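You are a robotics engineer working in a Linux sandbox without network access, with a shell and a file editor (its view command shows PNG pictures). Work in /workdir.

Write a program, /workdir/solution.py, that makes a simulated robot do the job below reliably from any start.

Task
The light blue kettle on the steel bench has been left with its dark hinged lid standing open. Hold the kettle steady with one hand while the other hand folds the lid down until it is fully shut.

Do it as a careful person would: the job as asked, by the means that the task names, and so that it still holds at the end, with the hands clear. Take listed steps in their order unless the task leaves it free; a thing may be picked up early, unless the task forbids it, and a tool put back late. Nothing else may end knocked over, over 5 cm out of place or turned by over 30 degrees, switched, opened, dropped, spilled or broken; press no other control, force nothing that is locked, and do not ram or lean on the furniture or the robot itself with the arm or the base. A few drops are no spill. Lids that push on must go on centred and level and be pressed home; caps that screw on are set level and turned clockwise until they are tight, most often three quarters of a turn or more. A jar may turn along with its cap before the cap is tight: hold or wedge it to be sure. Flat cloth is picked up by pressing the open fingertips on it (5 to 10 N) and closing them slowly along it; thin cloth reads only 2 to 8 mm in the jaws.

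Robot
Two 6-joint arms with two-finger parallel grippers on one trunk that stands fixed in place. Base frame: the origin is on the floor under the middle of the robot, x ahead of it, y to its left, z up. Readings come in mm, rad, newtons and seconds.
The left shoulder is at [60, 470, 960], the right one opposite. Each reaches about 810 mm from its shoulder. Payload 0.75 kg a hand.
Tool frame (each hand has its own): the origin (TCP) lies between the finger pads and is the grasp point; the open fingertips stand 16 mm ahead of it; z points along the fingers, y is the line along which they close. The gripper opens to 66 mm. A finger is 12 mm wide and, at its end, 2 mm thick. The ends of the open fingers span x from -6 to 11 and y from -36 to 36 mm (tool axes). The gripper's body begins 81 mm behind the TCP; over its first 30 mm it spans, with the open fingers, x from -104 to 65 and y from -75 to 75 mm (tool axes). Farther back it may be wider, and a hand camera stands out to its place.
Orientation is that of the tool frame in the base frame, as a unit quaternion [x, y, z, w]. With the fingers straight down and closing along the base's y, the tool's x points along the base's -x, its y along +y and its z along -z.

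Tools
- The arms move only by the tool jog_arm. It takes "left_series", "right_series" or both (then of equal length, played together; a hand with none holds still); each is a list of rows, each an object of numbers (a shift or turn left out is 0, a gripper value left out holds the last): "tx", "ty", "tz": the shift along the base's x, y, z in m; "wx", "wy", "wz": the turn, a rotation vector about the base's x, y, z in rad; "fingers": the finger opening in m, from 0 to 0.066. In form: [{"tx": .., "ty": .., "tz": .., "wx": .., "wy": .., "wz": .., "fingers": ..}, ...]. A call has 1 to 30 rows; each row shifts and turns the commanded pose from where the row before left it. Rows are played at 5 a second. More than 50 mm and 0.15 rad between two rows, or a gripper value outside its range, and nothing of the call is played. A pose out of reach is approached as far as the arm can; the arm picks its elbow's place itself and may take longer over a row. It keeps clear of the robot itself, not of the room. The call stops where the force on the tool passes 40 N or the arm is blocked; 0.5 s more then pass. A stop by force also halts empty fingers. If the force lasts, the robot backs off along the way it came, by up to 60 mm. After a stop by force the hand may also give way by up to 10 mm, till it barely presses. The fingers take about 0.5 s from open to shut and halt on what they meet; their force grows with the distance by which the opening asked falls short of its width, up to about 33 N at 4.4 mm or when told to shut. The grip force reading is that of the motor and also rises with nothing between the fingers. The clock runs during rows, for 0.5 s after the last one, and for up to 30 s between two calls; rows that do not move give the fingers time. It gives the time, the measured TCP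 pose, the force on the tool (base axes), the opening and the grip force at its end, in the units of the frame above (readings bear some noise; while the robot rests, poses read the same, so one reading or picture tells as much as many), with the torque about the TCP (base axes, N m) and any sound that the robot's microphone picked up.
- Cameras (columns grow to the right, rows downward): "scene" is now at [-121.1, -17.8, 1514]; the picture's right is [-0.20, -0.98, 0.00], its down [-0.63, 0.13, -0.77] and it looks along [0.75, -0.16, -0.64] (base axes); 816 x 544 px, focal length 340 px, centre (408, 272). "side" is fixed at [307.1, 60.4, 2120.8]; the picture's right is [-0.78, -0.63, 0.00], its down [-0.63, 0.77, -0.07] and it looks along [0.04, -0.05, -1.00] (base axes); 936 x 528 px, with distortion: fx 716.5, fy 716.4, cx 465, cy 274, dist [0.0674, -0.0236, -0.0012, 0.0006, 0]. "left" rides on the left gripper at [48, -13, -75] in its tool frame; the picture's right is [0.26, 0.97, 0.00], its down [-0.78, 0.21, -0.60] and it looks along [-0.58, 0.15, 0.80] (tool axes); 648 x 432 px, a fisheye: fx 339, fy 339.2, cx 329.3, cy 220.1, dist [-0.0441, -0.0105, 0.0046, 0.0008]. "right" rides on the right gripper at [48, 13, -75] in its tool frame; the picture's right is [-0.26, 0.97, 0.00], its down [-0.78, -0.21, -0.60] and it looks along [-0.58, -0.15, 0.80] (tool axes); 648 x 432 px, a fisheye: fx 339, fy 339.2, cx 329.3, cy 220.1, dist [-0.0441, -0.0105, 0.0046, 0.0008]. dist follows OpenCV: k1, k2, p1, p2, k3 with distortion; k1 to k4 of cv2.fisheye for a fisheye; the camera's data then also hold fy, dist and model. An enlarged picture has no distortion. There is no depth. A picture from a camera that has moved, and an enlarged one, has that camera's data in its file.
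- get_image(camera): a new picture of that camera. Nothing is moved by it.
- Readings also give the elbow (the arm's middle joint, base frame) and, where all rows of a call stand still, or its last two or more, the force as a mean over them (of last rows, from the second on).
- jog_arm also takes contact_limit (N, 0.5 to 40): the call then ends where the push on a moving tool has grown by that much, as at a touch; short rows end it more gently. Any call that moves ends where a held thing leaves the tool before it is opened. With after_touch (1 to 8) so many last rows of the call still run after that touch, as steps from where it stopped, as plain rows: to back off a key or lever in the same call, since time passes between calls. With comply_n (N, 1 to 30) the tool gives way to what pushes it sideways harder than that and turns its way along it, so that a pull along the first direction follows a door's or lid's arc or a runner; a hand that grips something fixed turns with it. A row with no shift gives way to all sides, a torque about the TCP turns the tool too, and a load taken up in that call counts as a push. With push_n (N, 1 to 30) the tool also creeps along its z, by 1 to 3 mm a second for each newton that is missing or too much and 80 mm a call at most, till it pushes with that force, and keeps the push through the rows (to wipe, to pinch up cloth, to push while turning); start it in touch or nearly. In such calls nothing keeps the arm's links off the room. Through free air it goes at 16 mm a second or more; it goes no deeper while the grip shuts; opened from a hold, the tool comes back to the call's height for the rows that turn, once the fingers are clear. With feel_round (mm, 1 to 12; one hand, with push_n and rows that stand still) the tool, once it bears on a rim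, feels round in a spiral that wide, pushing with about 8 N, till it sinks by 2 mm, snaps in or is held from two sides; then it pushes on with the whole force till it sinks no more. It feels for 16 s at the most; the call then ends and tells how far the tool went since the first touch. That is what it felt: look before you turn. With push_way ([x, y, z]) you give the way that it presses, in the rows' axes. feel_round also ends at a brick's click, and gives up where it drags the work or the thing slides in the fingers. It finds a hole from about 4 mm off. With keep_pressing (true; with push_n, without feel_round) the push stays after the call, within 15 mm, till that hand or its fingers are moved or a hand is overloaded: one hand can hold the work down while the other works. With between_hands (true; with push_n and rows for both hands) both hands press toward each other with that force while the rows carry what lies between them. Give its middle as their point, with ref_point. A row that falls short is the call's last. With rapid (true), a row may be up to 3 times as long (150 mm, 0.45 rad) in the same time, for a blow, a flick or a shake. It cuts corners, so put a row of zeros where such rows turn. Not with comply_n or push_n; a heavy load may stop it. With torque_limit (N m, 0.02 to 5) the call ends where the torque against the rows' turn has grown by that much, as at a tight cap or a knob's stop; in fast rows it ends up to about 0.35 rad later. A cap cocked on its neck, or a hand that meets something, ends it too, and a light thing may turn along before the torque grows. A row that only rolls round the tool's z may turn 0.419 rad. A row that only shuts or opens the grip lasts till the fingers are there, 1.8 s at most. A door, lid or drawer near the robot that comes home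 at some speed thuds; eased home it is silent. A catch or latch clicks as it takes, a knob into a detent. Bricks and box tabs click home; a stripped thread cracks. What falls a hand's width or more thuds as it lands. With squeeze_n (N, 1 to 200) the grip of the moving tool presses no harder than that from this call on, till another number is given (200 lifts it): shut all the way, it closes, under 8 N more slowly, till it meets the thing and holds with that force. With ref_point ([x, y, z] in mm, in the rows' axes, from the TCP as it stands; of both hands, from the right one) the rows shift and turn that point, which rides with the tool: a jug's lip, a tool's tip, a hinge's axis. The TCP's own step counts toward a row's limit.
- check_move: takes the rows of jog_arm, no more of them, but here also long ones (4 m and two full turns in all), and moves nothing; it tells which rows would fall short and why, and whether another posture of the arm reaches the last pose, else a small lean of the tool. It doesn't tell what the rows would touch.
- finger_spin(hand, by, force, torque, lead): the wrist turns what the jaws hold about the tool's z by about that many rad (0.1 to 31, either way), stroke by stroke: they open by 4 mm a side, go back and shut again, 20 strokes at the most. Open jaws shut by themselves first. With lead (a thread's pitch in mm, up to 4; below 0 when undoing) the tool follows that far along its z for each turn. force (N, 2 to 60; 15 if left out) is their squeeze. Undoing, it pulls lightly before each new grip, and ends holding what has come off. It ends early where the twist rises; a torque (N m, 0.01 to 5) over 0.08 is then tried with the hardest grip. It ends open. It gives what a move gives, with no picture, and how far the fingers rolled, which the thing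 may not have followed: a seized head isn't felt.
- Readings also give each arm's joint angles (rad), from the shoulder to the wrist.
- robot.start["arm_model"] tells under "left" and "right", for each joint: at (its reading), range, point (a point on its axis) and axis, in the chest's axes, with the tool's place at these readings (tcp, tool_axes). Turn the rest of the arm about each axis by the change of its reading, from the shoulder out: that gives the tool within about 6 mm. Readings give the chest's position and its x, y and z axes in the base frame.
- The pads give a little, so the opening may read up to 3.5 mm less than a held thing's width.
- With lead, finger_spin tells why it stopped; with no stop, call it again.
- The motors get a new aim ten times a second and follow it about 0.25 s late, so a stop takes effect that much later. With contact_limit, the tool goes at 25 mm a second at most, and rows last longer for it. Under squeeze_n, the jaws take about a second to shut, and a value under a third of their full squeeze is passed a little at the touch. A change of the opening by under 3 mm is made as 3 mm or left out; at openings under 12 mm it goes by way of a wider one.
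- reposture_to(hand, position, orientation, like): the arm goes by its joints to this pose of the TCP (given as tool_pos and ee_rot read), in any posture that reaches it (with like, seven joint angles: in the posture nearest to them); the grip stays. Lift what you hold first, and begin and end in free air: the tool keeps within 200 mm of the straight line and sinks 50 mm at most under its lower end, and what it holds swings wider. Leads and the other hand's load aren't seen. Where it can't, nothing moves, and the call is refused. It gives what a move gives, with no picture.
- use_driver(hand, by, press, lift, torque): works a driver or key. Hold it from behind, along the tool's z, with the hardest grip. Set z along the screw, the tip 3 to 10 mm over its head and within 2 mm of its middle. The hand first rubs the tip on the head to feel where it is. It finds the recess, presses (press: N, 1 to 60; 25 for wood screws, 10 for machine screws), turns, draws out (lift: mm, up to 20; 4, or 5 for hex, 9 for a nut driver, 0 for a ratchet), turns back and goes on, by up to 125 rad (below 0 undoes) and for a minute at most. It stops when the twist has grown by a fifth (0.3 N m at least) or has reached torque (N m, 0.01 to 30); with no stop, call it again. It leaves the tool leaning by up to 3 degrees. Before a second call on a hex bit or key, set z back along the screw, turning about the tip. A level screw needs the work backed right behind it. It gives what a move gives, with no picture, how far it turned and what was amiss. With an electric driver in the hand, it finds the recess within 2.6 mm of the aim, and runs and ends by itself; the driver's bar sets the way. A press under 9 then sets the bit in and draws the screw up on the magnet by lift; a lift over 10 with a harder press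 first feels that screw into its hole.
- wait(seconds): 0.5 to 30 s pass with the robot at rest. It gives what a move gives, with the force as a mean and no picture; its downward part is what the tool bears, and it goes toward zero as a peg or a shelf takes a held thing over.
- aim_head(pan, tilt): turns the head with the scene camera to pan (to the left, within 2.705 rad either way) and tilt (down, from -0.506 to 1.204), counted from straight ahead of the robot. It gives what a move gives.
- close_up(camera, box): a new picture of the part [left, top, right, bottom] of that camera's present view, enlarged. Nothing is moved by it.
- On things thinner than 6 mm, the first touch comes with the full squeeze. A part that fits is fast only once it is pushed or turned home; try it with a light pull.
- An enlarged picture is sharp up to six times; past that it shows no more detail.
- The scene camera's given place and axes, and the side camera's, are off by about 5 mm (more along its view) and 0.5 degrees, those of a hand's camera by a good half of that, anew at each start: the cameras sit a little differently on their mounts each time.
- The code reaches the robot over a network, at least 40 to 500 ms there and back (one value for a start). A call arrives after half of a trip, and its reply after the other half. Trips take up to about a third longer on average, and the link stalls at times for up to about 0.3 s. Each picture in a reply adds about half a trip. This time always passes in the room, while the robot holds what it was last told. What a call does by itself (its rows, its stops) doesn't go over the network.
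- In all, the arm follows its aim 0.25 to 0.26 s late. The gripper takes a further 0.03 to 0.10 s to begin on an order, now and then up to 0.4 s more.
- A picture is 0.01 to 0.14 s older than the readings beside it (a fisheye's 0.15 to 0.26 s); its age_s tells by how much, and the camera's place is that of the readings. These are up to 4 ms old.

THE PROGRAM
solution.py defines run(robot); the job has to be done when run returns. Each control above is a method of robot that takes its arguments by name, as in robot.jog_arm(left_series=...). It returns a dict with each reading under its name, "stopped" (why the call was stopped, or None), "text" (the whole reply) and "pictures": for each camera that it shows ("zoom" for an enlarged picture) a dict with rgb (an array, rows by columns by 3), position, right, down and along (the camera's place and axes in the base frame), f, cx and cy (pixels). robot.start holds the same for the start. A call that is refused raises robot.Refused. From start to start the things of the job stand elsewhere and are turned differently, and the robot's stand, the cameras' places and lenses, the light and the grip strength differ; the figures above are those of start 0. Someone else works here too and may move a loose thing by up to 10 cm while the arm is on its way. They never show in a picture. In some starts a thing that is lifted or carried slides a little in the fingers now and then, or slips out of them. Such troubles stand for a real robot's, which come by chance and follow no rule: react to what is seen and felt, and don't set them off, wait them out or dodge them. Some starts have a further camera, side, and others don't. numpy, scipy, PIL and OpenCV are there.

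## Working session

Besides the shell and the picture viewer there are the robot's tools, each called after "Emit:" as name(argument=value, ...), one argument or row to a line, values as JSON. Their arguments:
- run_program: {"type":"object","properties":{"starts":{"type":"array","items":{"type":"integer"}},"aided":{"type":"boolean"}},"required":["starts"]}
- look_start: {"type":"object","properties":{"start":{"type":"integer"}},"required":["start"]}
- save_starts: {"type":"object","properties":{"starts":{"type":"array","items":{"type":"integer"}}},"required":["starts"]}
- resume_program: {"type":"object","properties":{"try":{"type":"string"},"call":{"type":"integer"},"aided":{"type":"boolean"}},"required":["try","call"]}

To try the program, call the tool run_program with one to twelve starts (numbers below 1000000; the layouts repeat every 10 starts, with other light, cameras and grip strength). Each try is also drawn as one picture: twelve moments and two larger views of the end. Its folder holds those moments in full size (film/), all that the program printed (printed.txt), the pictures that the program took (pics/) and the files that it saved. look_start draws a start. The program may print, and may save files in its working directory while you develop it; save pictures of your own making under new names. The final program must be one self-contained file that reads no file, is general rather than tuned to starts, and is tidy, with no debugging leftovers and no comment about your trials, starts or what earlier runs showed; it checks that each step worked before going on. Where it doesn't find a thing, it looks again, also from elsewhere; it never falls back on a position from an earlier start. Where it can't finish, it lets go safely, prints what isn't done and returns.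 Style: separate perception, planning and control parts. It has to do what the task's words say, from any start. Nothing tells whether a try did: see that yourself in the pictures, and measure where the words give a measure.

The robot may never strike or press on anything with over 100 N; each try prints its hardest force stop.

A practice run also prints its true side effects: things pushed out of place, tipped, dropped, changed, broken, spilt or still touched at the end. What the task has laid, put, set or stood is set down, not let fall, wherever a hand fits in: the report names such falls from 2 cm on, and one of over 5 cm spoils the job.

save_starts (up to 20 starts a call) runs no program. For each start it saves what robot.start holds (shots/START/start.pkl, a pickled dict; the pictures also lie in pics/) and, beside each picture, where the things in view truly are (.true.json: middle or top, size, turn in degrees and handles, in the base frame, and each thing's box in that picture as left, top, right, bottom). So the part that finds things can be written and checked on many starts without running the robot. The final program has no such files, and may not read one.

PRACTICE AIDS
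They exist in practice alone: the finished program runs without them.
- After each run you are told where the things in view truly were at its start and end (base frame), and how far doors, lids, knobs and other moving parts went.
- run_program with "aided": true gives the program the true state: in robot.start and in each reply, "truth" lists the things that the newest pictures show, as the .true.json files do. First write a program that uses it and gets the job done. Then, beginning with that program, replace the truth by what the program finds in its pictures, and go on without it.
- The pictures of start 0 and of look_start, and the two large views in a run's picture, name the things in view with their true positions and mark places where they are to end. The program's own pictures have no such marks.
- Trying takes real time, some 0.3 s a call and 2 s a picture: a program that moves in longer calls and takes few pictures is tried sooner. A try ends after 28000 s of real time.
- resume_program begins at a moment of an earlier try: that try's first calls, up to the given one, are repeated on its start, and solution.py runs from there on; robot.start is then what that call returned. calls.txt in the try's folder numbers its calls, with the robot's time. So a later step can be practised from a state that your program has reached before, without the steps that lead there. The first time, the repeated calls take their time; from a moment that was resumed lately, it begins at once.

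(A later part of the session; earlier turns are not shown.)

```bash
cd /workdir; cat my/build.sh; wc -l src/*.py; cat src/a_models.py src/b_perception.py
```

```text
#!/bin/bash
cd /workdir; cat src/[abcd]_*.py > solution.py
if [ -n "$1" ]; then echo "TRACE=$1; FORCE='$2'" >> solution.py; cat my/devtail.py >> solution.py; fi
python3 -m py_compile solution.py
  218 src/a_models.py
  366 src/b_perception.py
  291 src/c_planning.py
  352 src/d_control.py
 1227 total
"""Hold the kettle by its handle with one hand and fold its lid shut with the other.

Lengths are in mm and angles in rad. The kettle's frame has its origin on the bench under
the body's axis, x toward the handle and z up. The lid's frame has its origin in the hinge
and the kettle's axes when the lid is shut.
"""
from contextlib import suppress
from dataclasses import dataclass, field, replace
from functools import cached_property
from itertools import product

import cv2
import numpy as np
from scipy.ndimage import gaussian_filter1d, map_coordinates, maximum_filter
from scipy.spatial.transform import Rotation

rad = np.radians
UP = np.array([0.0, 0.0, 1.0])


class Setback(Exception):
    """A step did not work out; the job may be taken up again."""


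# ======================================================================================
# Geometry and the shapes of the kettle and the hand
# ======================================================================================

def turn(vector):
    """Rotation matrix of a rotation vector."""
    return Rotation.from_rotvec(vector).as_matrix()


def turn_about(axis, angle):
    """Rotation matrices about one of the three axes, for any array of angles."""
    i, j = (axis + 1) % 3, (axis + 2) % 3
    matrix = np.zeros(np.shape(angle) + (3, 3))
    matrix[..., axis, axis] = 1
    matrix[..., i, i] = matrix[..., j, j] = np.cos(angle)
    matrix[..., j, i], matrix[..., i, j] = np.sin(angle), -np.sin(angle)
    return matrix


def unit(vector):
    return vector / (np.linalg.norm(vector, axis=-1, keepdims=True) + 1e-12)


def pointing(azimuth, pitch):
    """Unit vector at this azimuth that dips by the pitch."""
    return np.array([np.cos(azimuth) * np.cos(pitch), np.sin(azimuth) * np.cos(pitch), -np.sin(pitch)])


def tool_axes(along, closing):
    """Tool axes with the fingers along one direction, closing as nearly as can be along the other."""
    y = unit(closing - (closing @ along) * along)
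    x = y[[1, 2, 0]] * along[[2, 0, 1]] - y[[2, 0, 1]] * along[[1, 2, 0]]
    return np.column_stack([x, y, along])


def prism_distance(*faces):
    """Signed distance to a solid, from the signed distances to its square-set faces."""
    faces = np.stack(np.broadcast_arrays(*faces))
    return np.linalg.norm(np.maximum(faces, 0), axis=0) + np.minimum(faces.max(axis=0), 0)


@dataclass
class Pose:
    position: np.ndarray
    axes: np.ndarray

    def to_base(self, points):
        return np.asarray(points, float) @ self.axes.T + self.position

    def to_local(self, points):
        return (points - self.position) @ self.axes

    def carry(self, other):
        """A pose given in this frame, in the frame that this one is given in."""
        return Pose(self.to_base(other.position), self.axes @ other.axes)

    def shifted(self, shift):
        return Pose(self.position + shift, self.axes)

    def backed(self, distance):
        return self.shifted(-distance * self.axes[:, 2])

    def offset_to(self, other):
        """Shift and rotation vector that lead to the other pose."""
        return other.position - self.position, Rotation.from_matrix(other.axes @ self.axes.T).as_rotvec()


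BENCH_Z = 900.0
BODY_Z = [18, 24, 50, 90, 140, 193.5, 196]
BODY_RADIUS = [77.5, 77.4, 75.5, 70.9, 65.4, 58.8, 56.5]
RIM_Z = 196.0
HANDLE_X, HANDLE_RADIUS = 123.5, 11.0
HINGE = np.array([61.7, 0.0, 199.3])
LID_RADIUS, LID_LENGTH = 58.3, 104.0
LID_UNDERSIDE, LID_TOP = -7.0, 8.0
KNOB_X = -74.7
LID_OPEN = rad(82)

FINGERTIP = 16.0
FINGER_X = 2.5
WIDE_OPEN = 66.0


def lid_frame(angle):
    return Pose(HINGE, turn_about(1, angle))


@dataclass
class Kettle(Pose):
    lid: float = LID_OPEN

    @property
    def yaw(self):
        return np.arctan2(self.axes[1, 0], self.axes[0, 0])

    def apart(self, other):
        """How far the body or the handle lies from that of the other estimate."""
        marks = [[0, 0, 130], [HANDLE_X, 0, 130]]
        return np.linalg.norm(self.to_base(marks) - other.to_base(marks), axis=1).max()


def body_distance(points):
    """Distance of points in the kettle's frame from its body, spout and handle."""
    x, y, z = np.moveaxis(points, -1, 0)
    body = prism_distance(np.hypot(x, y) - np.interp(z, BODY_Z, BODY_RADIUS), z - RIM_Z)
    spout = np.linalg.norm(points - [-69, 0, 184], axis=-1) - 14
    loop = prism_distance(np.abs(x - 62) - 33, np.abs(z - 111.5) - 40.5) - 29
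    return np.minimum.reduce([body, spout, np.hypot(loop, y) - HANDLE_RADIUS])


def lid_distance(points, angle):
    """Distance of points in the kettle's frame from its lid and knob."""
    local = lid_frame(angle).to_local(points)
    x, y, z = np.moveaxis(local, -1, 0)
    outline = np.maximum(np.hypot(x + HINGE[0], y) - LID_RADIUS, -x - LID_LENGTH)
    plate = prism_distance(outline, np.maximum(z - LID_TOP, LID_UNDERSIDE - z))
    return np.minimum(plate, np.linalg.norm(local - [KNOB_X, 0, 18], axis=-1) - 13)


def finger_spheres(opening):
    """Spheres (x, y, z, radius) in the tool frame that cover both wedge-shaped fingers."""
    z = np.array([14, 9, 3, -5, -14, -25, -38, -52, -66])
    radius = np.interp(-z, [-14, 5, 35, 55], [2, 5.5, 10.5, 12.5])
    spread = np.interp(-z, [-14, 55, 66], [4, 16, 10])
    middle = np.interp(-z, [-14, 55], [FINGER_X, 0])
    return np.vstack([np.c_[middle + edge * spread, side * (opening / 2 + radius), z, radius]
                      for side in (-1, 1) for edge in (-1, 0, 1)])


def palm_spheres(side):
    """Spheres in the tool frame that cover the rail, the wrist, the bracket and the camera."""
    camera_y = -13 if side == "left" else 13
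    rail = [(x, y, -102, 23) for x in (-9, 9) for y in (-50, -25, 0, 25, 50)]
    wrist = [(0, 0, -135, 31), (0, 0, -168, 31), (0, 0, -200, 36)]
    bracket = [(-48, 0, -122, 22), (-82, 0, -110, 31)]
    return np.array(rail + wrist + bracket + [(28, camera_y, -82, 9), (50, camera_y, -79, 17)], float)


class ArmModel:
    """Kinematics of one arm. A posture is: waist, upper arm's lean, elbow, forearm roll,
    wrist bend, tool roll."""

    LOWEST = np.array([-2.0, -1.4, 0.4, -2.85, 0.25, -2.85])
    HIGHEST = np.array([2.0, 1.15, 2.7, 2.85, 2.05, 2.85])

    def __init__(self, side, start):
        model = start["arm_model"][side]
        shoulder, elbow, wrist = (np.array(model["point"][i]) for i in (1, 3, 5))
        self.side = side
        self.shoulder = shoulder + start["chest position"]
        self.upper, self.fore, self.tool = np.linalg.norm(
            [elbow - shoulder, wrist - elbow, model["tcp"] - wrist], axis=1)

    def postures(self, poses):
        """Elbow-up postures for these poses; one out of reach gives a straight elbow."""
        axes = np.array([pose.axes for pose in poses])
        wrist = np.array([pose.position for pose in poses]) - self.tool * axes[:, :, 2] - self.shoulder
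        reach = np.linalg.norm(wrist, axis=1)
        waist = np.arctan2(wrist[:, 1], wrist[:, 0])
        elbow = np.arccos(np.clip((reach**2 - self.upper**2 - self.fore**2) / (2 * self.upper * self.fore), -1, 1))
        lean = np.arccos(wrist[:, 2] / reach) - np.arctan2(self.fore * np.sin(elbow),
                                                           self.upper + self.fore * np.cos(elbow))
        rest = (turn_about(2, waist) @ turn_about(1, lean + elbow)).transpose(0, 2, 1) @ axes
        return np.c_[waist, lean, elbow, np.arctan2(rest[:, 1, 2], rest[:, 0, 2]),
                     np.arccos(np.clip(rest[:, 2, 2], -1, 1)), np.arctan2(rest[:, 2, 1], -rest[:, 2, 0])]

    def _links(self, postures):
        waist, lean, elbow, roll, bend, spin = postures.T
        upper = turn_about(2, waist) @ turn_about(1, lean)
        fore = upper @ turn_about(1, elbow)
        axes = fore @ turn_about(2, roll) @ turn_about(1, bend) @ turn_about(2, spin)
        elbows = self.shoulder + self.upper * upper[:, :, 2]
        wrists = elbows + self.fore * fore[:, :, 2]
        return elbows, wrists, wrists + self.tool * axes[:, :, 2], axes

    def poses(self, postures):
        return [Pose(*pose) for pose in zip(*self._links(postures)[2:])]

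    def spheres(self, postures, opening):
        """Centres (posture, sphere, 3) and radii of the fingers, the palm and the forearm, in this order."""
        elbows, wrists, tcps, axes = self._links(postures)
        hand = np.vstack([finger_spheres(opening), palm_spheres(self.side)])
        along = np.linspace(0, 0.88, 8)[:, None]
        forearm = elbows[:, None] + along * (wrists - elbows)[:, None]
        centres = np.concatenate([hand[:, :3] @ axes.transpose(0, 2, 1) + tcps[:, None], forearm], axis=1)
        return centres, np.r_[hand[:, 3], np.full(len(along), 36.0)]

    def joint_room(self, postures):
        """Least margin to the working limits along a path; negative also where a joint would jump."""
        if len(postures) > 1 and np.abs(np.diff(postures, axis=0)).max() > 1.5:
            return -1.0
        return min((postures - self.LOWEST).min(), (self.HIGHEST - postures).min())


# ======================================================================================
# Perception
# ======================================================================================

EMPTY, BLUE, DARK, MIXED = range(4)
POOR_AGREEMENT, GOOD_AGREEMENT, SURE_AGREEMENT = 0.3, 0.5, 0.65


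class View:
    """A picture with its camera, its colour cues and the parts that the robot hides."""

    def __init__(self, picture, robot_spheres=None):
        self.camera = Pose(np.array(picture["position"], float),
                           np.column_stack([picture["right"], picture["down"], picture["along"]]))
        self.focal = np.array([picture["f"], picture.get("fy", picture["f"])])
        self.centre = np.array([picture["cx"], picture["cy"]])
        self.fisheye = picture["dist"] if picture.get("model") == "fisheye" else None
        self.shape = picture["rgb"].shape[:2]

        red, green, blue = np.moveaxis(cv2.GaussianBlur(picture["rgb"].astype(np.float32), (0, 0), 0.8), -1, 0)
        total = (green + blue) / 2 + red + 10
        tint = ((green + blue) / 2 - red) / total
        tint -= np.percentile(tint[total > 40], 40)
        self.blue = np.clip((tint - 0.06) / 0.07, 0, 1)
        self.chroma = np.clip(tint * total / cv2.GaussianBlur(total, (0, 0), 10) / 0.18, -0.3, 1.3)
        level = np.median(green[self.blue == 1]) if (self.blue == 1).any() else green.mean()
        self.light = np.log(((red + green) / 2 + 8) / level)
        self.shade = np.log(np.minimum((red + green) / 2, 170) + 15)
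        self.dark = np.clip((-0.45 - self.light) / 0.35, 0, 1) * (1 - self.blue)
        self.clear = self._clear_of(robot_spheres)

    def _bend(self, angle):
        return angle * np.polyval([*self.fisheye[::-1], 1], angle**2)

    def project(self, points):
        local = self.camera.to_local(points)
        if self.fisheye is None:
            scale = 1 / np.maximum(local[..., 2], 1)
        else:
            radius = np.hypot(local[..., 0], local[..., 1]) + 1e-9
            scale = self._bend(np.minimum(np.arctan2(radius, local[..., 2]), 1.7)) / radius
        return local[..., :2] * scale[..., None] * self.focal + self.centre

    def rays(self, pixels):
        flat = (pixels - self.centre) / self.focal
        depth = np.ones(flat.shape[:-1] + (1,))
        if self.fisheye is not None:
            radius = np.linalg.norm(flat, axis=-1, keepdims=True) + 1e-9
            angles = np.linspace(0, 1.5, 200)
            depth = radius / np.tan(np.interp(radius, self._bend(angles), angles))
        return unit(np.concatenate([flat, depth], axis=-1)) @ self.camera.axes.T

    def _clear_of(self, spheres):
        """1 where the picture shows the room, 0 on the robot and beyond the lens's circle."""
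        height, width = self.shape
        rays = self.rays(np.dstack(np.meshgrid(np.arange(2, width, 4), np.arange(2, height, 4))))
        clear = rays @ self.camera.axes[:, 2] > 0.53 * (self.fisheye is not None)
        if spheres is not None:
            offsets = spheres[0] - self.camera.position
            ranges = np.linalg.norm(offsets, axis=1)
            sines = spheres[1] / ranges + 0.018
            outside = sines < 1
            clear &= (rays @ unit(offsets[outside]).T < np.sqrt(1 - sines[outside]**2)).all(axis=-1)
        return cv2.resize(clear.astype(np.float32), (width, height), interpolation=cv2.INTER_NEAREST)

    def sample(self, cue, pixels):
        return map_coordinates(cue, [pixels[..., 1], pixels[..., 0]], order=1, mode="constant")

    def pixels_per_mm(self, point):
        return self.focal[0] / np.linalg.norm(point - self.camera.position)


def lathe(profile, count):
    """Grid of points on the surface of revolution with this profile of (radius, z)."""
    around = np.linspace(-np.pi, np.pi, count + 1)
    radius, z = np.array(profile, float).T[:, :, None]
    return np.stack(np.broadcast_arrays(radius * np.cos(around), radius * np.sin(around), z), axis=-1)


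class KettleMesh:
    """The kettle's surface as small quadrilaterals, each with the colour it is seen in."""

    def __init__(self):
        wall = self._wall()
        mouth = np.stack([wall[-1] * [size, size, 1] for size in (1, 0.7, 0.35, 0)])
        foot = lathe([(74, 0), (BODY_RADIUS[0], BODY_Z[0])], 48)
        fixed = [(foot, DARK), (wall[:-1], BLUE), (wall[-2:], MIXED), (mouth, MIXED), (self._handle(), DARK)]
        knob = lathe([(5.1, 9), (5.1, 17.3), (10.4, 19.3), (11.9, 24.2), (9.7, 26.8), (0, 27.3)], 12) + [KNOB_X, 0, 0]
        parts = [(self._quads(grid), colour) for grid, colour in fixed + [(self._plate(), DARK), (knob, DARK)]]
        self.quads = np.concatenate([quads for quads, _ in parts])
        self.colours = np.concatenate([np.full(len(quads), colour) for quads, colour in parts])
        self.on_lid = np.arange(len(self.quads)) >= sum(len(quads) for quads, _ in parts[:len(fixed)])

    @staticmethod
    def _quads(grid):
        return np.stack([grid[:-1, :-1], grid[1:, :-1], grid[1:, 1:], grid[:-1, 1:]], axis=2).reshape(-1, 4, 3)

    @staticmethod
    def _wall():
        z = [BODY_Z[0], 24, 50, 70, 90, 110, 130, 150, 165, 175, 185, BODY_Z[-2], RIM_Z]
        grid = lathe(np.c_[np.interp(z, BODY_Z, BODY_RADIUS), z], 60)
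        from_spout = np.arctan2(grid[..., 1], -grid[..., 0])
        spout = 23.2 * np.clip((grid[..., 2] - 149) / (RIM_Z - 149), 0, 1)**2 * np.exp(-(from_spout / 0.3)**2)
        grid[..., :2] += spout[..., None] * unit(grid[..., :2])
        return grid

    @staticmethod
    def _handle():
        bend = np.linspace(0, np.pi / 2, 5)
        upper = np.c_[92.7 + 29 * np.sin(bend), 153 + 29 * np.cos(bend)]
        lower = np.c_[94.8 + 30.5 * np.cos(bend), 75.3 - 30.5 * np.sin(bend)]
        line = np.vstack([np.linspace([62, 178], upper[0], 4)[:-1], upper,
                          np.linspace(upper[-1], lower[0], 7)[1:-1], lower, np.linspace(lower[-1], [75, 38.4], 4)[1:]])
        tangent = unit(np.gradient(line, axis=0))
        ring = HANDLE_RADIUS * np.exp(1j * np.linspace(0, 2 * np.pi, 13))
        return np.stack(np.broadcast_arrays(line[:, :1] - tangent[:, 1:] * ring.real, ring.imag,
                                            line[:, 1:] + tangent[:, :1] * ring.real), axis=-1)

    @staticmethod
    def _plate():
        plug = [(0, LID_UNDERSIDE), (0.5, LID_UNDERSIDE), (0.88, LID_UNDERSIDE), (0.91, -0.8)]
        grid = lathe(plug + [(0.99, -0.8), (1, 1), (0.96, 3.4), (0.85, 5.7), (0.5, 8.6), (0, 9.4)], 40)
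        to_flat = (LID_LENGTH - HINGE[0]) / np.maximum(-unit(grid[1, :, :2])[:, :1], 1e-3)
        grid[..., :2] *= np.minimum(LID_RADIUS, to_flat)
        return grid - [HINGE[0], 0, 0]

    def placed(self, kettle):
        quads = self.quads.copy()
        quads[self.on_lid] = lid_frame(kettle.lid).to_base(quads[self.on_lid])
        return kettle.to_base(quads)

    def render(self, view, kettle, shrink=1):
        """Pictures of the nearest quadrilateral's number and colour, and all their middles."""
        quads = self.placed(kettle)
        middles = quads.mean(axis=1)
        corners = np.round(((view.project(quads) + 0.5) / shrink - 0.5) * 8).clip(-3e4, 3e4).astype(np.int32)
        numbers = np.full([size // shrink for size in view.shape], -1, np.int32)
        for number in np.argsort(-np.linalg.norm(middles - view.camera.position, axis=1)).tolist():
            cv2.fillConvexPoly(numbers, corners[number], number, cv2.LINE_8, 3)
        return numbers, np.where(numbers >= 0, self.colours[numbers], EMPTY), middles


MESH = KettleMesh()


def nearest_edges(view, cue, reverse, pixels, normals, reach):
    """Offsets (pixels) along the normals to the likeliest rise of the cue, and its steepness.

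    A fall counts too, weighted by `reverse`.
    """
    steps = np.arange(-reach - 3, reach + 3.1, 0.5)
    lines = pixels[:, None] + steps[:, None] * normals[:, None]
    slopes = 2 * gaussian_filter1d(view.sample(cue, lines), 2, axis=1, order=1)
    slopes = np.maximum(slopes, -reverse * slopes) * view.sample(view.clear, lines)
    best = (np.minimum(slopes, 0.3) * np.exp(-0.5 * (steps / reach)**2) + 0.1 * slopes)[:, 4:-4].argmax(axis=1) + 4
    for _ in range(3):
        before, peak, after = (slopes[np.arange(len(best)), best + shift] for shift in (-1, 0, 1))
        between = (after - before) / np.maximum(4 * peak - 2 * before - 2 * after, 1e-6)
        offsets = steps[best] + 0.5 * np.clip(between, -1, 1)
        best = np.clip(best + (after > peak) - (before > peak), 1, len(steps) - 2)
    return offsets, peak


def outline_offsets(view, rendering, reach):
    """Follow the model's outlines and find the picture's edge next to each of their pixels.

    Gives, for each pixel, its point on the model, its normal, the length (mm) that it spans,
    the edge's offset (mm) along the normal and whether there is an edge within about `reach` mm.
    """
    numbers, colours, middles = rendering
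    ranges = np.linalg.norm(middles - view.camera.position, axis=1)
    found = []
    for colour, cue, reverse, least_step in ((BLUE, -view.chroma, 0, 0.07), (DARK, view.shade, 0.6, 0.04),
                                             (MIXED, view.shade, 0.6, 0.04)):
        area = (colours == colour).astype(np.uint8)
        rows, columns = np.nonzero(area - cv2.erode(area, cv2.getStructuringElement(cv2.MORPH_CROSS, (3, 3))))
        soft = cv2.GaussianBlur(area.astype(np.float32), (0, 0), 1.5)
        normals = -unit(np.column_stack([cv2.Sobel(soft, -1, *order)[rows, columns] for order in ((1, 0), (0, 1))]))
        pixels = np.c_[columns, rows]
        beyond = tuple(np.clip(np.round(pixels + 2.5 * normals).astype(int)[:, ::-1], 0, np.array(view.shape) - 1).T)
        usable = colours[beyond] != BLUE if colour == BLUE else colours[beyond] == EMPTY
        usable &= view.sample(view.clear, pixels + 3 * normals) * view.sample(view.clear, pixels - 3 * normals) > 0.5
        inner, outer = numbers[rows, columns][usable], numbers[beyond][usable]
        quads = np.where((outer >= 0) & (ranges[outer] < ranges[inner] - 3), outer, inner)
        spans = ranges[quads] / view.focal[0]
        reach_pixels = np.clip(reach / spans.mean(), 2.5, 50) if len(spans) else 2.5
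        offsets, steepness = nearest_edges(view, cue, reverse, pixels[usable], normals[usable], reach_pixels)
        found.append((quads, normals[usable], spans, offsets * spans, steepness > least_step))
    return [np.concatenate(column) for column in zip(*found)]


def adjusted(kettle, pivot, change):
    """The kettle shifted by change[:3] and turned about the pivot by change[3:]."""
    rotation = turn(change[3:])
    return Kettle(pivot + rotation @ (kettle.position - pivot) + change[:3], rotation @ kettle.axes, kettle.lid)


def fit_outline(view, expected, pivot, spreads, change, reaches):
    """Fit the model's outlines to the picture's edges, near the expected kettle.

    `spreads` are the likely sizes of the six changes that `adjusted` takes; the edges are
    sought within each of the `reaches` (mm) in turn. Gives the change, starting from this one.
    """
    prior = np.diag(1 / np.square(spreads))
    for reach in reaches:
        rendering = MESH.render(view, adjusted(expected, pivot, change))
        quads, normals, spans, offsets, seen = outline_offsets(view, rendering, reach)
        points, normals, spans, offsets = rendering[2][quads[seen]], normals[seen], spans[seen], offsets[seen]
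        motions = [*np.eye(3), *(np.cross(axis, points - pivot - change[:3]) for axis in np.eye(3))]
        pixels = view.project(points)
        slopes = np.column_stack([((view.project(points + 1e-3 * motion) - pixels) * normals).sum(axis=1) * spans / 1e-3
                                  for motion in motions])
        step = np.zeros(6)
        for _ in range(4):
            weights = 0.04 * spans / (1 + ((offsets - slopes @ step) / max(0.7, 0.3 * reach))**2)
            step = np.linalg.solve(slopes.T @ (slopes * weights[:, None]) + prior,
                                   slopes.T @ (weights * offsets) - prior @ change)
        change = change + step
    return change


def match_colours(view, kettle, reach):
    """Slide the model over the picture by up to `reach` pixels; the best agreement and its shift."""
    shrink = 4
    _, colours, _ = MESH.render(view, kettle, shrink)
    margin, total = int(reach / shrink) + 1, 0
    for colour, reward in ((BLUE, 2 * view.blue - 1), (DARK, 1.5 * view.dark - 1), (MIXED, -0.7 * view.blue)):
        small = cv2.resize(reward * view.clear, colours.shape[::-1], interpolation=cv2.INTER_AREA)
        total += cv2.matchTemplate(np.pad(small, margin), (colours == colour).astype(np.float32), cv2.TM_CCORR)
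    row, column = np.unravel_index(total.argmax(), total.shape)
    return total.max(), shrink * (np.array([column, row]) - margin)


def evidence(view, kettle):
    """Lengths (mm) of the model's outline that do and do not lie on an edge of the picture,
    and the areas (mm2) of its surface that do and do not have the right colour."""
    scale = view.pixels_per_mm(kettle.to_base([30, 0, 130]))
    rendering = MESH.render(view, kettle)
    _, _, spans, offsets, seen = outline_offsets(view, rendering, 3)
    on_edge = seen & (np.abs(offsets) < np.maximum(1.5 * spans, 1.6))
    blue, dark = ((rendering[1] == colour) * view.clear / scale**2 for colour in (BLUE, DARK))
    right, wrong = (blue * view.blue).sum(), (blue * (1 - view.blue) + dark * view.blue).sum()
    return spans[on_edge].sum(), spans[~on_edge].sum(), right, wrong


def agreement(view, kettle):
    """From 0 to 1: how well the picture bears out this kettle."""
    on_edge, off_edge, right, wrong = evidence(view, kettle)
    return on_edge / (on_edge + off_edge + 30) * np.sqrt((right + 80) / (right + wrong + 160))


def support(view, kettle):
    """How much of the picture this kettle explains; for choosing among guesses."""
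    on_edge, off_edge, right, wrong = evidence(view, kettle)
    return on_edge - 0.6 * off_edge + 0.02 * (right - wrong)


def bench_grid(x_range, y_range, step):
    x, y = np.meshgrid(np.arange(*x_range, step), np.arange(*y_range, step))
    return np.dstack([x, y, np.full(x.shape, BENCH_Z)])


def blue_body_places(view, count=3):
    """The places on the bench where a body of the kettle's size and colour is likeliest."""
    grid = bench_grid((230, 760), (-520, 520), 8.0)
    toward = view.camera.position - grid
    facing = turn_about(2, np.arctan2(toward[..., 1], toward[..., 0]))

    def blueness(marks):
        radius, around, z = np.array(list(marks), float).T
        points = np.c_[radius * np.cos(around), radius * np.sin(around), z]
        pixels = view.project(points @ facing.swapaxes(-1, -2) + grid[:, :, None])
        return view.sample(view.blue * view.clear, pixels).mean(axis=-1)

    heights = np.linspace(28, 182, 7)
    inside = [(np.interp(z, BODY_Z, BODY_RADIUS), around, z) for z in heights for around in np.linspace(-1.1, 1.1, 7)]
    outside = [(np.interp(z, BODY_Z, BODY_RADIUS) + 10, around, z) for z in heights for around in (-1.5, 1.5)]
    outside += [(radius, around, z) for radius, z in ((78, 5), (48, RIM_Z)) for around in np.linspace(-1, 1, 7)]
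    score = blueness(inside) - blueness(outside)
    peaks = (score == maximum_filter(score, 15)) & (score > 0.25)
    return grid[peaks][np.argsort(-score[peaks])[:count]]


def fit_standing(view, kettle, reaches=(8, 5, 3, 2)):
    """Refine a kettle that stands upright."""
    change = fit_outline(view, kettle, kettle.position, [40, 40, 3, 0.004, 0.004, 0.3], np.zeros(6), reaches)
    return Kettle(kettle.position + change[:3], turn_about(2, kettle.yaw + change[5]), kettle.lid)


def find_kettle(view, place):
    """The kettle near this place on the bench, whichever way it and its lid are turned."""
    def on_bench(kettle, position):
        return replace(kettle, position=np.r_[position[:2], BENCH_Z])

    middle = place + 110 * UP
    guesses = [Kettle(place, turn_about(2, yaw), lid) for lid in (LID_OPEN, 0.0) for yaw in rad(np.arange(0, 360, 12))]
    _, shift, guess = max(((*match_colours(view, guess, 25 * view.pixels_per_mm(middle)), guess) for guess in guesses),
                          key=lambda match: match[0])
    ray = view.rays(view.project(middle) + shift)
    seen_at = view.camera.position + ray * (middle[2] - view.camera.position[2]) / ray[2]
    body = fit_standing(view, on_bench(guess, seen_at))
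    fits = [fit_standing(view, on_bench(guess, body.position), (9, 5)) for guess in guesses]
    fits = sorted(fits, key=lambda fit: -support(view, fit))[:4]
    return max((fit_standing(view, on_bench(fit, fit.position)) for fit in fits), key=lambda fit: support(view, fit))


def lid_angle(view, kettle):
    """Which of a few angles of the lid, set closest near the shut one, the picture shows."""
    guesses = [fit_standing(view, replace(kettle, lid=lid)) for lid in (*rad([0, 3, 6, 12, 25, 50]), LID_OPEN)]
    return max(guesses, key=lambda guess: support(view, guess)).lid


def fit_from_hand(view, expected, tcp, known):
    """How a hand's readings are off, from its own picture of the kettle, and the agreement.

    The result is the shift and the turn about the TCP that carry the expected kettle to
    where the readings put it. It is sought near the `known` one, and widely if that fails.
    """
    def fitted(start, reaches):
        return fit_outline(view, expected, tcp, [14, 14, 14, 0.06, 0.06, 0.06], start, reaches)

    def ranked(changes):
        return sorted(changes, key=lambda change: -support(view, adjusted(expected, tcp, change)))

    best = known
    for sideways in ([0], [-14, 0, 14], [-32, -16, 0, 16, 32]):
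        shifts = np.array(list(product(sideways, sideways, (-14, 0, 14))), float) @ view.camera.axes.T
        rough = ranked(fitted(known + np.r_[shift, 0, 0, 0], (12, 9, 6, 4)) for shift in shifts)[:3]
        best = ranked(fitted(start, (5, 4, 3, 2, 1.5)) for start in rough + [best])[0]
        fit = agreement(view, adjusted(expected, tcp, best))
        if fit > SURE_AGREEMENT:
            break
    return best, fit


def find_dark_shape(view, inner, outer, grid):
    """The place of the grid from which each inner point is darker than its outer one, or None."""
    pixels = [view.project(np.array(points) + grid[:, :, None]) for points in (inner, outer)]
    shown = view.sample(view.clear, pixels[0]) * view.sample(view.clear, pixels[1])
    contrast = np.clip(view.sample(view.light, pixels[1]) - view.sample(view.light, pixels[0]), -0.3, 0.6)
    score = (shown * (contrast + 0.3 * view.sample(view.dark, pixels[0]) - 0.2)).mean(axis=-1)
    return grid.reshape(-1, 3)[score.argmax()] if score.max() > 0.2 else None


def find_microwave(view):
    """Lowest and highest corner of a box round the microwave and its handle, or None."""
    depth, width, foot, top = 330, 460, 12, 275
    marks = [((0, -y, foot), (0, 0, 1)) for y in np.linspace(20, width - 20, 14)]
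    marks += [((depth, -y, top), (-2.5, 0, 0)) for y in np.linspace(20, width - 20, 10)]
    marks += [((x, 0, top), (0, -1, 0)) for x in np.linspace(170, depth - 30, 5)]
    marks += [((x, -width, top), (0, 1.5, 0)) for x in np.linspace(30, depth - 30, 5)]
    marks += [((0, -width, z), (0, 1, 0)) for z in np.linspace(40, top - 20, 5)]
    edge, inward = np.array(marks, float).swapaxes(0, 1)
    corner = find_dark_shape(view, edge + 13 * inward, edge - 13 * inward, bench_grid((480, 800), (-350, 300), 6.0))
    return None if corner is None else (corner + [-10, -width, 0], corner + [depth, 0, top])


def find_soup_kettle(view):
    """Middle of the soup kettle's foot, from its dark dial, knob and side grip, or None."""
    ring = np.c_[np.zeros(8), np.cos(np.arange(8) * np.pi / 4), np.sin(np.arange(8) * np.pi / 4)]
    dial, knob, grip = np.array([-162, 0, 58]), np.array([0, 0, 352]), np.array([0, -177, 265])
    inner = np.vstack([dial + 22 * ring, knob + 8 * ring, grip + 5 * ring])
    outer = np.vstack([dial + 52 * ring, knob + 36 * ring, grip + 38 * ring])
    return find_dark_shape(view, inner, outer, bench_grid((560, 900), (50, 700), 4.0))
```

```bash
cd /workdir; cat src/c_planning.py
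```

```text
# ======================================================================================
# Planning
# ======================================================================================

STAND_OFF = 95.0
LID_SPOT = np.array([-77.0, 34.5, 0.0])
LID_OVERLAP = 22.0
LID_PLAY = 7.0
FINGER_SPHERES = len(finger_spheres(0))


@dataclass
class Surroundings:
    """What the arms keep clear of besides the kettle."""
    boxes: list = field(default_factory=list)
    drums: list = field(default_factory=list)

    def distance(self, points, kettle):
        """Crockery and food are not mapped: the arms stay above their height all over the bench."""
        x, y, z = np.moveaxis(points, -1, 0)
        from_kettle = np.hypot(x - kettle.position[0], y - kettle.position[1])
        distances = [z - BENCH_Z - np.interp(from_kettle, [300, 380], [65, 125])]
        for low, high in self.boxes:
            distances.append(prism_distance(*np.moveaxis(np.maximum(low - points, points - high), -1, 0)))
        for centre, radius, top in self.drums:
            distances.append(prism_distance(np.hypot(x - centre[0], y - centre[1]) - radius, z - top))
        return np.minimum.reduce(distances)


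def spheres_apart(first, second):
    """Least gap between two sets of spheres, each given as centres and radii."""
    (a, a_radii), (b, b_radii) = first, second
    gaps = np.linalg.norm(a[:, :, None] - b.reshape(-1, 3), axis=-1)
    return (gaps - a_radii[:, None] - np.tile(b_radii, len(b))).min()


@dataclass
class Hold:
    """A grip on the kettle, in the kettle's frame, with what speaks for it wherever the kettle stands."""
    side: str
    grip: Pose
    opening: float
    widths: tuple
    squeeze: float
    merit: float

    @property
    def look(self):
        return self.grip.backed(STAND_OFF)


def level_pinch(point, azimuth, pitch, depth):
    """The pose with the TCP `depth` past the point and the fingers closing level."""
    along = pointing(azimuth, pitch)
    return Pose(np.array(point) + depth * along, tool_axes(along, np.array([-along[1], along[0], 0])))


def handle_holds(side):
    """Grips on the upright part of the handle."""
    options = product(rad(np.arange(-120, 121, 10)), rad([5, 15, 25, 35, 45, 55]), [115, 130, 145], [42, 58])
    for azimuth, pitch, height, opening in options:
        merit = 0.3 * opening - 4 * azimuth**2 - 12 * abs(pitch - rad(25)) - 0.05 * abs(height - 130)
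        yield Hold(side, level_pinch([HANDLE_X, 0, height], np.pi + azimuth, pitch, 3), opening, (16, 31), 200, merit)


def spout_holds(side):
    """Light grips on the spout, for a kettle whose handle is out of reach."""
    for azimuth, pitch in product(rad([-10, 0, 10]), rad([5, 15, 25, 35, 45, 55])):
        merit = -40 - 100 * azimuth**2 - 12 * abs(pitch - rad(25))
        yield Hold(side, level_pinch([-66, 0, 189], azimuth, pitch, -FINGERTIP), WIDE_OPEN, (10, 50), 6, merit)


@dataclass
class Fold:
    """A way to take the lid's edge between the fingers, lower the lid and press it home.

    The fingers' azimuth and pitch pass from `first` at the open lid to `last` at the shut
    one; `flip` tells which finger is the lower. The poses are in the kettle's frame.
    """
    side: str
    first: np.ndarray
    last: np.ndarray
    flip: int

    def _along(self, angle):
        """The pitch changes early, so that the fingers lie flat well before they come near the rim."""
        return pointing(*(self.last + (self.first - self.last) * (angle / LID_OPEN)**np.array([1, 2])))

    def _slant(self, angle):
        """Angle between the fingers and the lid's plane, positive if they point toward its top."""
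        return np.arcsin(self._along(angle) @ lid_frame(angle).axes[:, 2])

    @cached_property
    def _slants(self):
        return [self._slant(angle) for angle in np.linspace(0, LID_OPEN, 4)]

    @staticmethod
    def _overlap(slant):
        """How far the fingers reach past the edge; slanting upward, the upper one needs more to get over it."""
        return LID_OVERLAP + 18 * max(0, np.tan(slant))

    @cached_property
    def spot(self):
        """The point of the lid's frame, beside the knob, that the fingertips are brought to."""
        return LID_SPOT * [1, -np.sign(np.sin(self.last[0])), 1]

    @cached_property
    def opening(self):
        """Just wide enough for the lid never to be clamped."""
        return max(self._overlap(slant) * abs(np.tan(slant)) + (LID_TOP - LID_UNDERSIDE) / np.cos(slant) + LID_PLAY
                   for slant in self._slants)

    def bearing(self, angle, drawn=0, opening=None):
        """The pose in which the lid, at this angle, lies on the lower finger, drawn out by so much."""
        lid, along, slant = lid_frame(angle), self._along(angle), self._slant(angle)
        axes = tool_axes(along, self.flip * lid.axes[:, 2])
        edge = self.spot - LID_OVERLAP * unit(along @ lid.axes * [1, 1, 0])
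        overlap = self._overlap(slant) - drawn
        lower = min(0, -max(overlap, 0) * np.tan(slant)) + LID_UNDERSIDE / np.cos(slant)
        offset = [-FINGER_X, self.flip * (lower + (opening or self.opening) / 2), overlap - FINGERTIP]
        return Pose(lid.to_base(edge) + axes @ offset, axes)

    @cached_property
    def straddle(self):
        """The open lid stands midway between the fingers."""
        return self.bearing(LID_OPEN, opening=self.opening - LID_PLAY)

    @property
    def look(self):
        return self.straddle.backed(STAND_OFF)

    def lowering(self):
        """Poses along the lid's arc, until the lower finger is just over the rim."""
        first, last = LID_OPEN - rad(6), self._over_rim(0)
        return [self.bearing(angle) for angle in np.linspace(first, last, int((first - last) / rad(4)) + 2)]

    def drawing_out(self):
        """Poses in which the lid sinks on the tapering finger as that is drawn from under it."""
        return [self.bearing(self._over_rim(drawn), drawn) for drawn in (4, 10, 16, 22, 32, 47)]

    def _over_rim(self, drawn):
        """The least angle of the lid on a lower finger that clears the rim, by more the deeper it is in."""
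        fingers, gap = finger_spheres(self.opening), np.interp(drawn, [0, LID_OVERLAP], [7, 3])
        for angle in rad(np.arange(7, 30, 0.5)):
            if (body_distance(self.bearing(angle, drawn).to_base(fingers[:, :3])) - fingers[:, 3]).min() > gap:
                break
        return angle

    @cached_property
    def press(self):
        """The shut fingertips touch the shut lid."""
        axes = tool_axes(pointing(self.last[0], rad(32)), self.flip * UP)
        return Pose(HINGE + self.spot + LID_TOP * UP - axes @ [FINGER_X, 0, FINGERTIP], axes)

    @property
    def beside(self):
        """Above and beside the shut lid, where the hand waits before and after the press."""
        return self.press.backed(55).shifted(15 * UP)

    def outline(self):
        """A few poses that stand for the whole of the fold."""
        arc = [self.bearing(angle) for angle in rad([70, 53, 36, 20])]
        return [self.look, self.straddle, *arc, self.bearing(rad(7), 47), self.beside, self.press]

    def lid_gap(self):
        """Least gap between the wide-open fingers and the open lid that they straddle."""
        fingers = finger_spheres(WIDE_OPEN)
        return (lid_distance(self.straddle.to_base(fingers[:, :3]), LID_OPEN) - fingers[:, 3]).min()

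    @property
    def merit(self):
        """Fingers that lie flat to the lid and come from its side, with the camera above them, are best."""
        askew = abs(np.angle(np.exp(1j * self.last[0]))) - rad(85)
        return 8 * (self.straddle.axes[2, 0] > 0) - 40 * np.square(self._slants).max() - 12 * askew**2


def lid_folds(side):
    """Folds from either side of the lid in which the fingers fit over it."""
    azimuths = [sign * azimuth for sign in (-1, 1) for azimuth in range(34, 140, 8)]
    for azimuth, pitch, swing, last_pitch, flip in product(azimuths, [0, 15, 30, 45], [-20, 0, 20], [5, 15], [-1, 1]):
        fold = Fold(side, rad([azimuth, pitch]), rad([azimuth + swing, last_pitch]), flip)
        if fold.opening < 52 and fold.lid_gap() > 5:
            yield fold


class Planner:
    """Chooses hands, grips and routes that are in reach and keep clear of everything."""

    def __init__(self, arms, surroundings, failed=()):
        self.arms, self.surroundings, self.failed = arms, surroundings, failed

    def _clearances(self, spheres, kettle):
        """Gaps (posture, sphere) to the surroundings and the kettle's body, and the centres in its frame."""
        centres, radii = spheres
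        local = kettle.to_local(centres)
        return self.surroundings.distance(centres, kettle) - radii, body_distance(local) - radii, local

    def _rate_hold(self, hold, kettle):
        arm, grip = self.arms[hold.side], kettle.carry(hold.grip)
        postures = arm.postures([grip.backed(back) for back in np.linspace(0, STAND_OFF, 6)])
        room = arm.joint_room(postures)
        if room < 0:
            return None
        centres, radii = arm.spheres(postures, hold.opening)
        around, body, local = self._clearances((centres, radii), kettle)
        lid = min((lid_distance(local, angle) - radii).min() for angle in (LID_OPEN, LID_OPEN / 2, 0))
        gap = min(around.min(), body.min(), lid - 10)
        if gap < 5:
            return None
        merit = hold.merit + min(gap, 16) + 0.2 * min(around.min(), 40) + 25 * min(room, 0.3)
        return merit, hold, (centres[:1], radii)

    def _rate_fold(self, fold, kettle):
        arm = self.arms[fold.side]
        if arm.joint_room(arm.postures([kettle.carry(fold.straddle)])) < 0:
            return None
        postures = arm.postures([kettle.carry(pose) for pose in fold.outline()])
        room = arm.joint_room(postures)
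        if room < 0:
            return None
        centres, radii = arm.spheres(postures, fold.opening)
        around, body, local = self._clearances((centres, radii), kettle)
        palm = slice(FINGER_SPHERES, None)
        lid = (lid_distance(local[:2], LID_OPEN) - radii)[:, palm]
        gap = min(around.min(), body[:, palm].min(), lid.min())
        if gap < 8:
            return None
        travel = np.abs(np.diff(postures, axis=0)).sum(axis=0).max()
        return fold.merit + 0.5 * min(gap, 30) + 25 * min(room, 0.3) - 1.5 * travel, fold, (centres, radii)

    def _ranked(self, rated):
        """Best first; an option counts for less the more it is like one that has failed."""
        def doubt(option):
            return sum(20 * np.exp(-np.sum((option.look.axes - failed.look.axes)**2) / 0.3)
                       for failed in self.failed if type(failed) is type(option) and failed.side == option.side)

        options = [(merit - doubt(option), option, spheres) for merit, option, spheres in filter(None, rated)]
        return sorted(options, key=lambda option: -option[0])

    def _holds(self, side, kettle):
        handle, spout = (self._ranked(self._rate_hold(hold, kettle) for hold in holds(side))
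                         for holds in (handle_holds, spout_holds))
        return handle[:40] + spout[:5]

    def _folds(self, side, kettle):
        return self._ranked(self._rate_fold(fold, kettle) for fold in lid_folds(side))[:120]

    def choose(self, kettle):
        """The best pair of a hold and a fold in which the two arms stay apart."""
        best, best_merit = None, -np.inf
        for holder, folder in (("left", "right"), ("right", "left")):
            holds = self._holds(holder, kettle)
            folds = self._folds(folder, kettle) if holds else []
            for (hold_merit, hold, held), (fold_merit, fold, swept) in product(holds, folds):
                if hold_merit + fold_merit > best_merit:
                    gap = spheres_apart(held, swept)
                    merit = hold_merit + fold_merit - 0.3 * max(0, 50 - gap)
                    if gap > 25 and merit > best_merit:
                        best, best_merit = (hold, fold), merit
        if best is None:
            raise Setback("no way to reach both the kettle and its lid")
        return best

    def route(self, side, start, goal, kettle, other_arm):
        """Poses through free air, straight in the joints or by way of one raised pose."""
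        arm = self.arms[side]
        first, last = arm.postures([start, goal])
        inward = unit((arm.shoulder - goal.position) * [1, 1, 0])
        middle = arm.poses((first + last)[None] / 2)[0]
        vias = [pose.shifted(rise * UP + pull * inward) for pose in (goal, middle, start)
                for rise in (0, 60, 130) for pull in (0, 70, 150)]
        best, best_merit = None, -np.inf
        for via in arm.postures(vias):
            if arm.joint_room(via[None]) < -0.1:
                continue
            legs = [np.linspace(a, b, int(np.abs(b - a).max() / 0.06) + 2) for a, b in ((first, via), (via, last))]
            postures = np.vstack([legs[0], legs[1][1:]])
            centres, radii = arm.spheres(postures, WIDE_OPEN)
            around, body, local = self._clearances((centres, radii), kettle)
            lid = np.minimum(lid_distance(local, LID_OPEN), lid_distance(local, 0)) - radii
            gaps = np.minimum(around, np.minimum(body, lid) - 15).min(axis=1)
            gap = min(gaps.min(), spheres_apart((centres[::2], radii), other_arm) - 15)
            length = np.linalg.norm(np.diff(centres[:, 0], axis=0), axis=1).sum()
            merit = min(gap, 45) + 0.3 * np.minimum(gaps, 60).mean() - 0.04 * length - 0.1 * len(postures)
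            if gap > min(5, gaps[0] - 3) and merit > best_merit:
                best, best_merit = postures, merit
        if best is None:
            raise Setback(f"no free way for the {side} arm")
        return arm.poses(best[1:])
```

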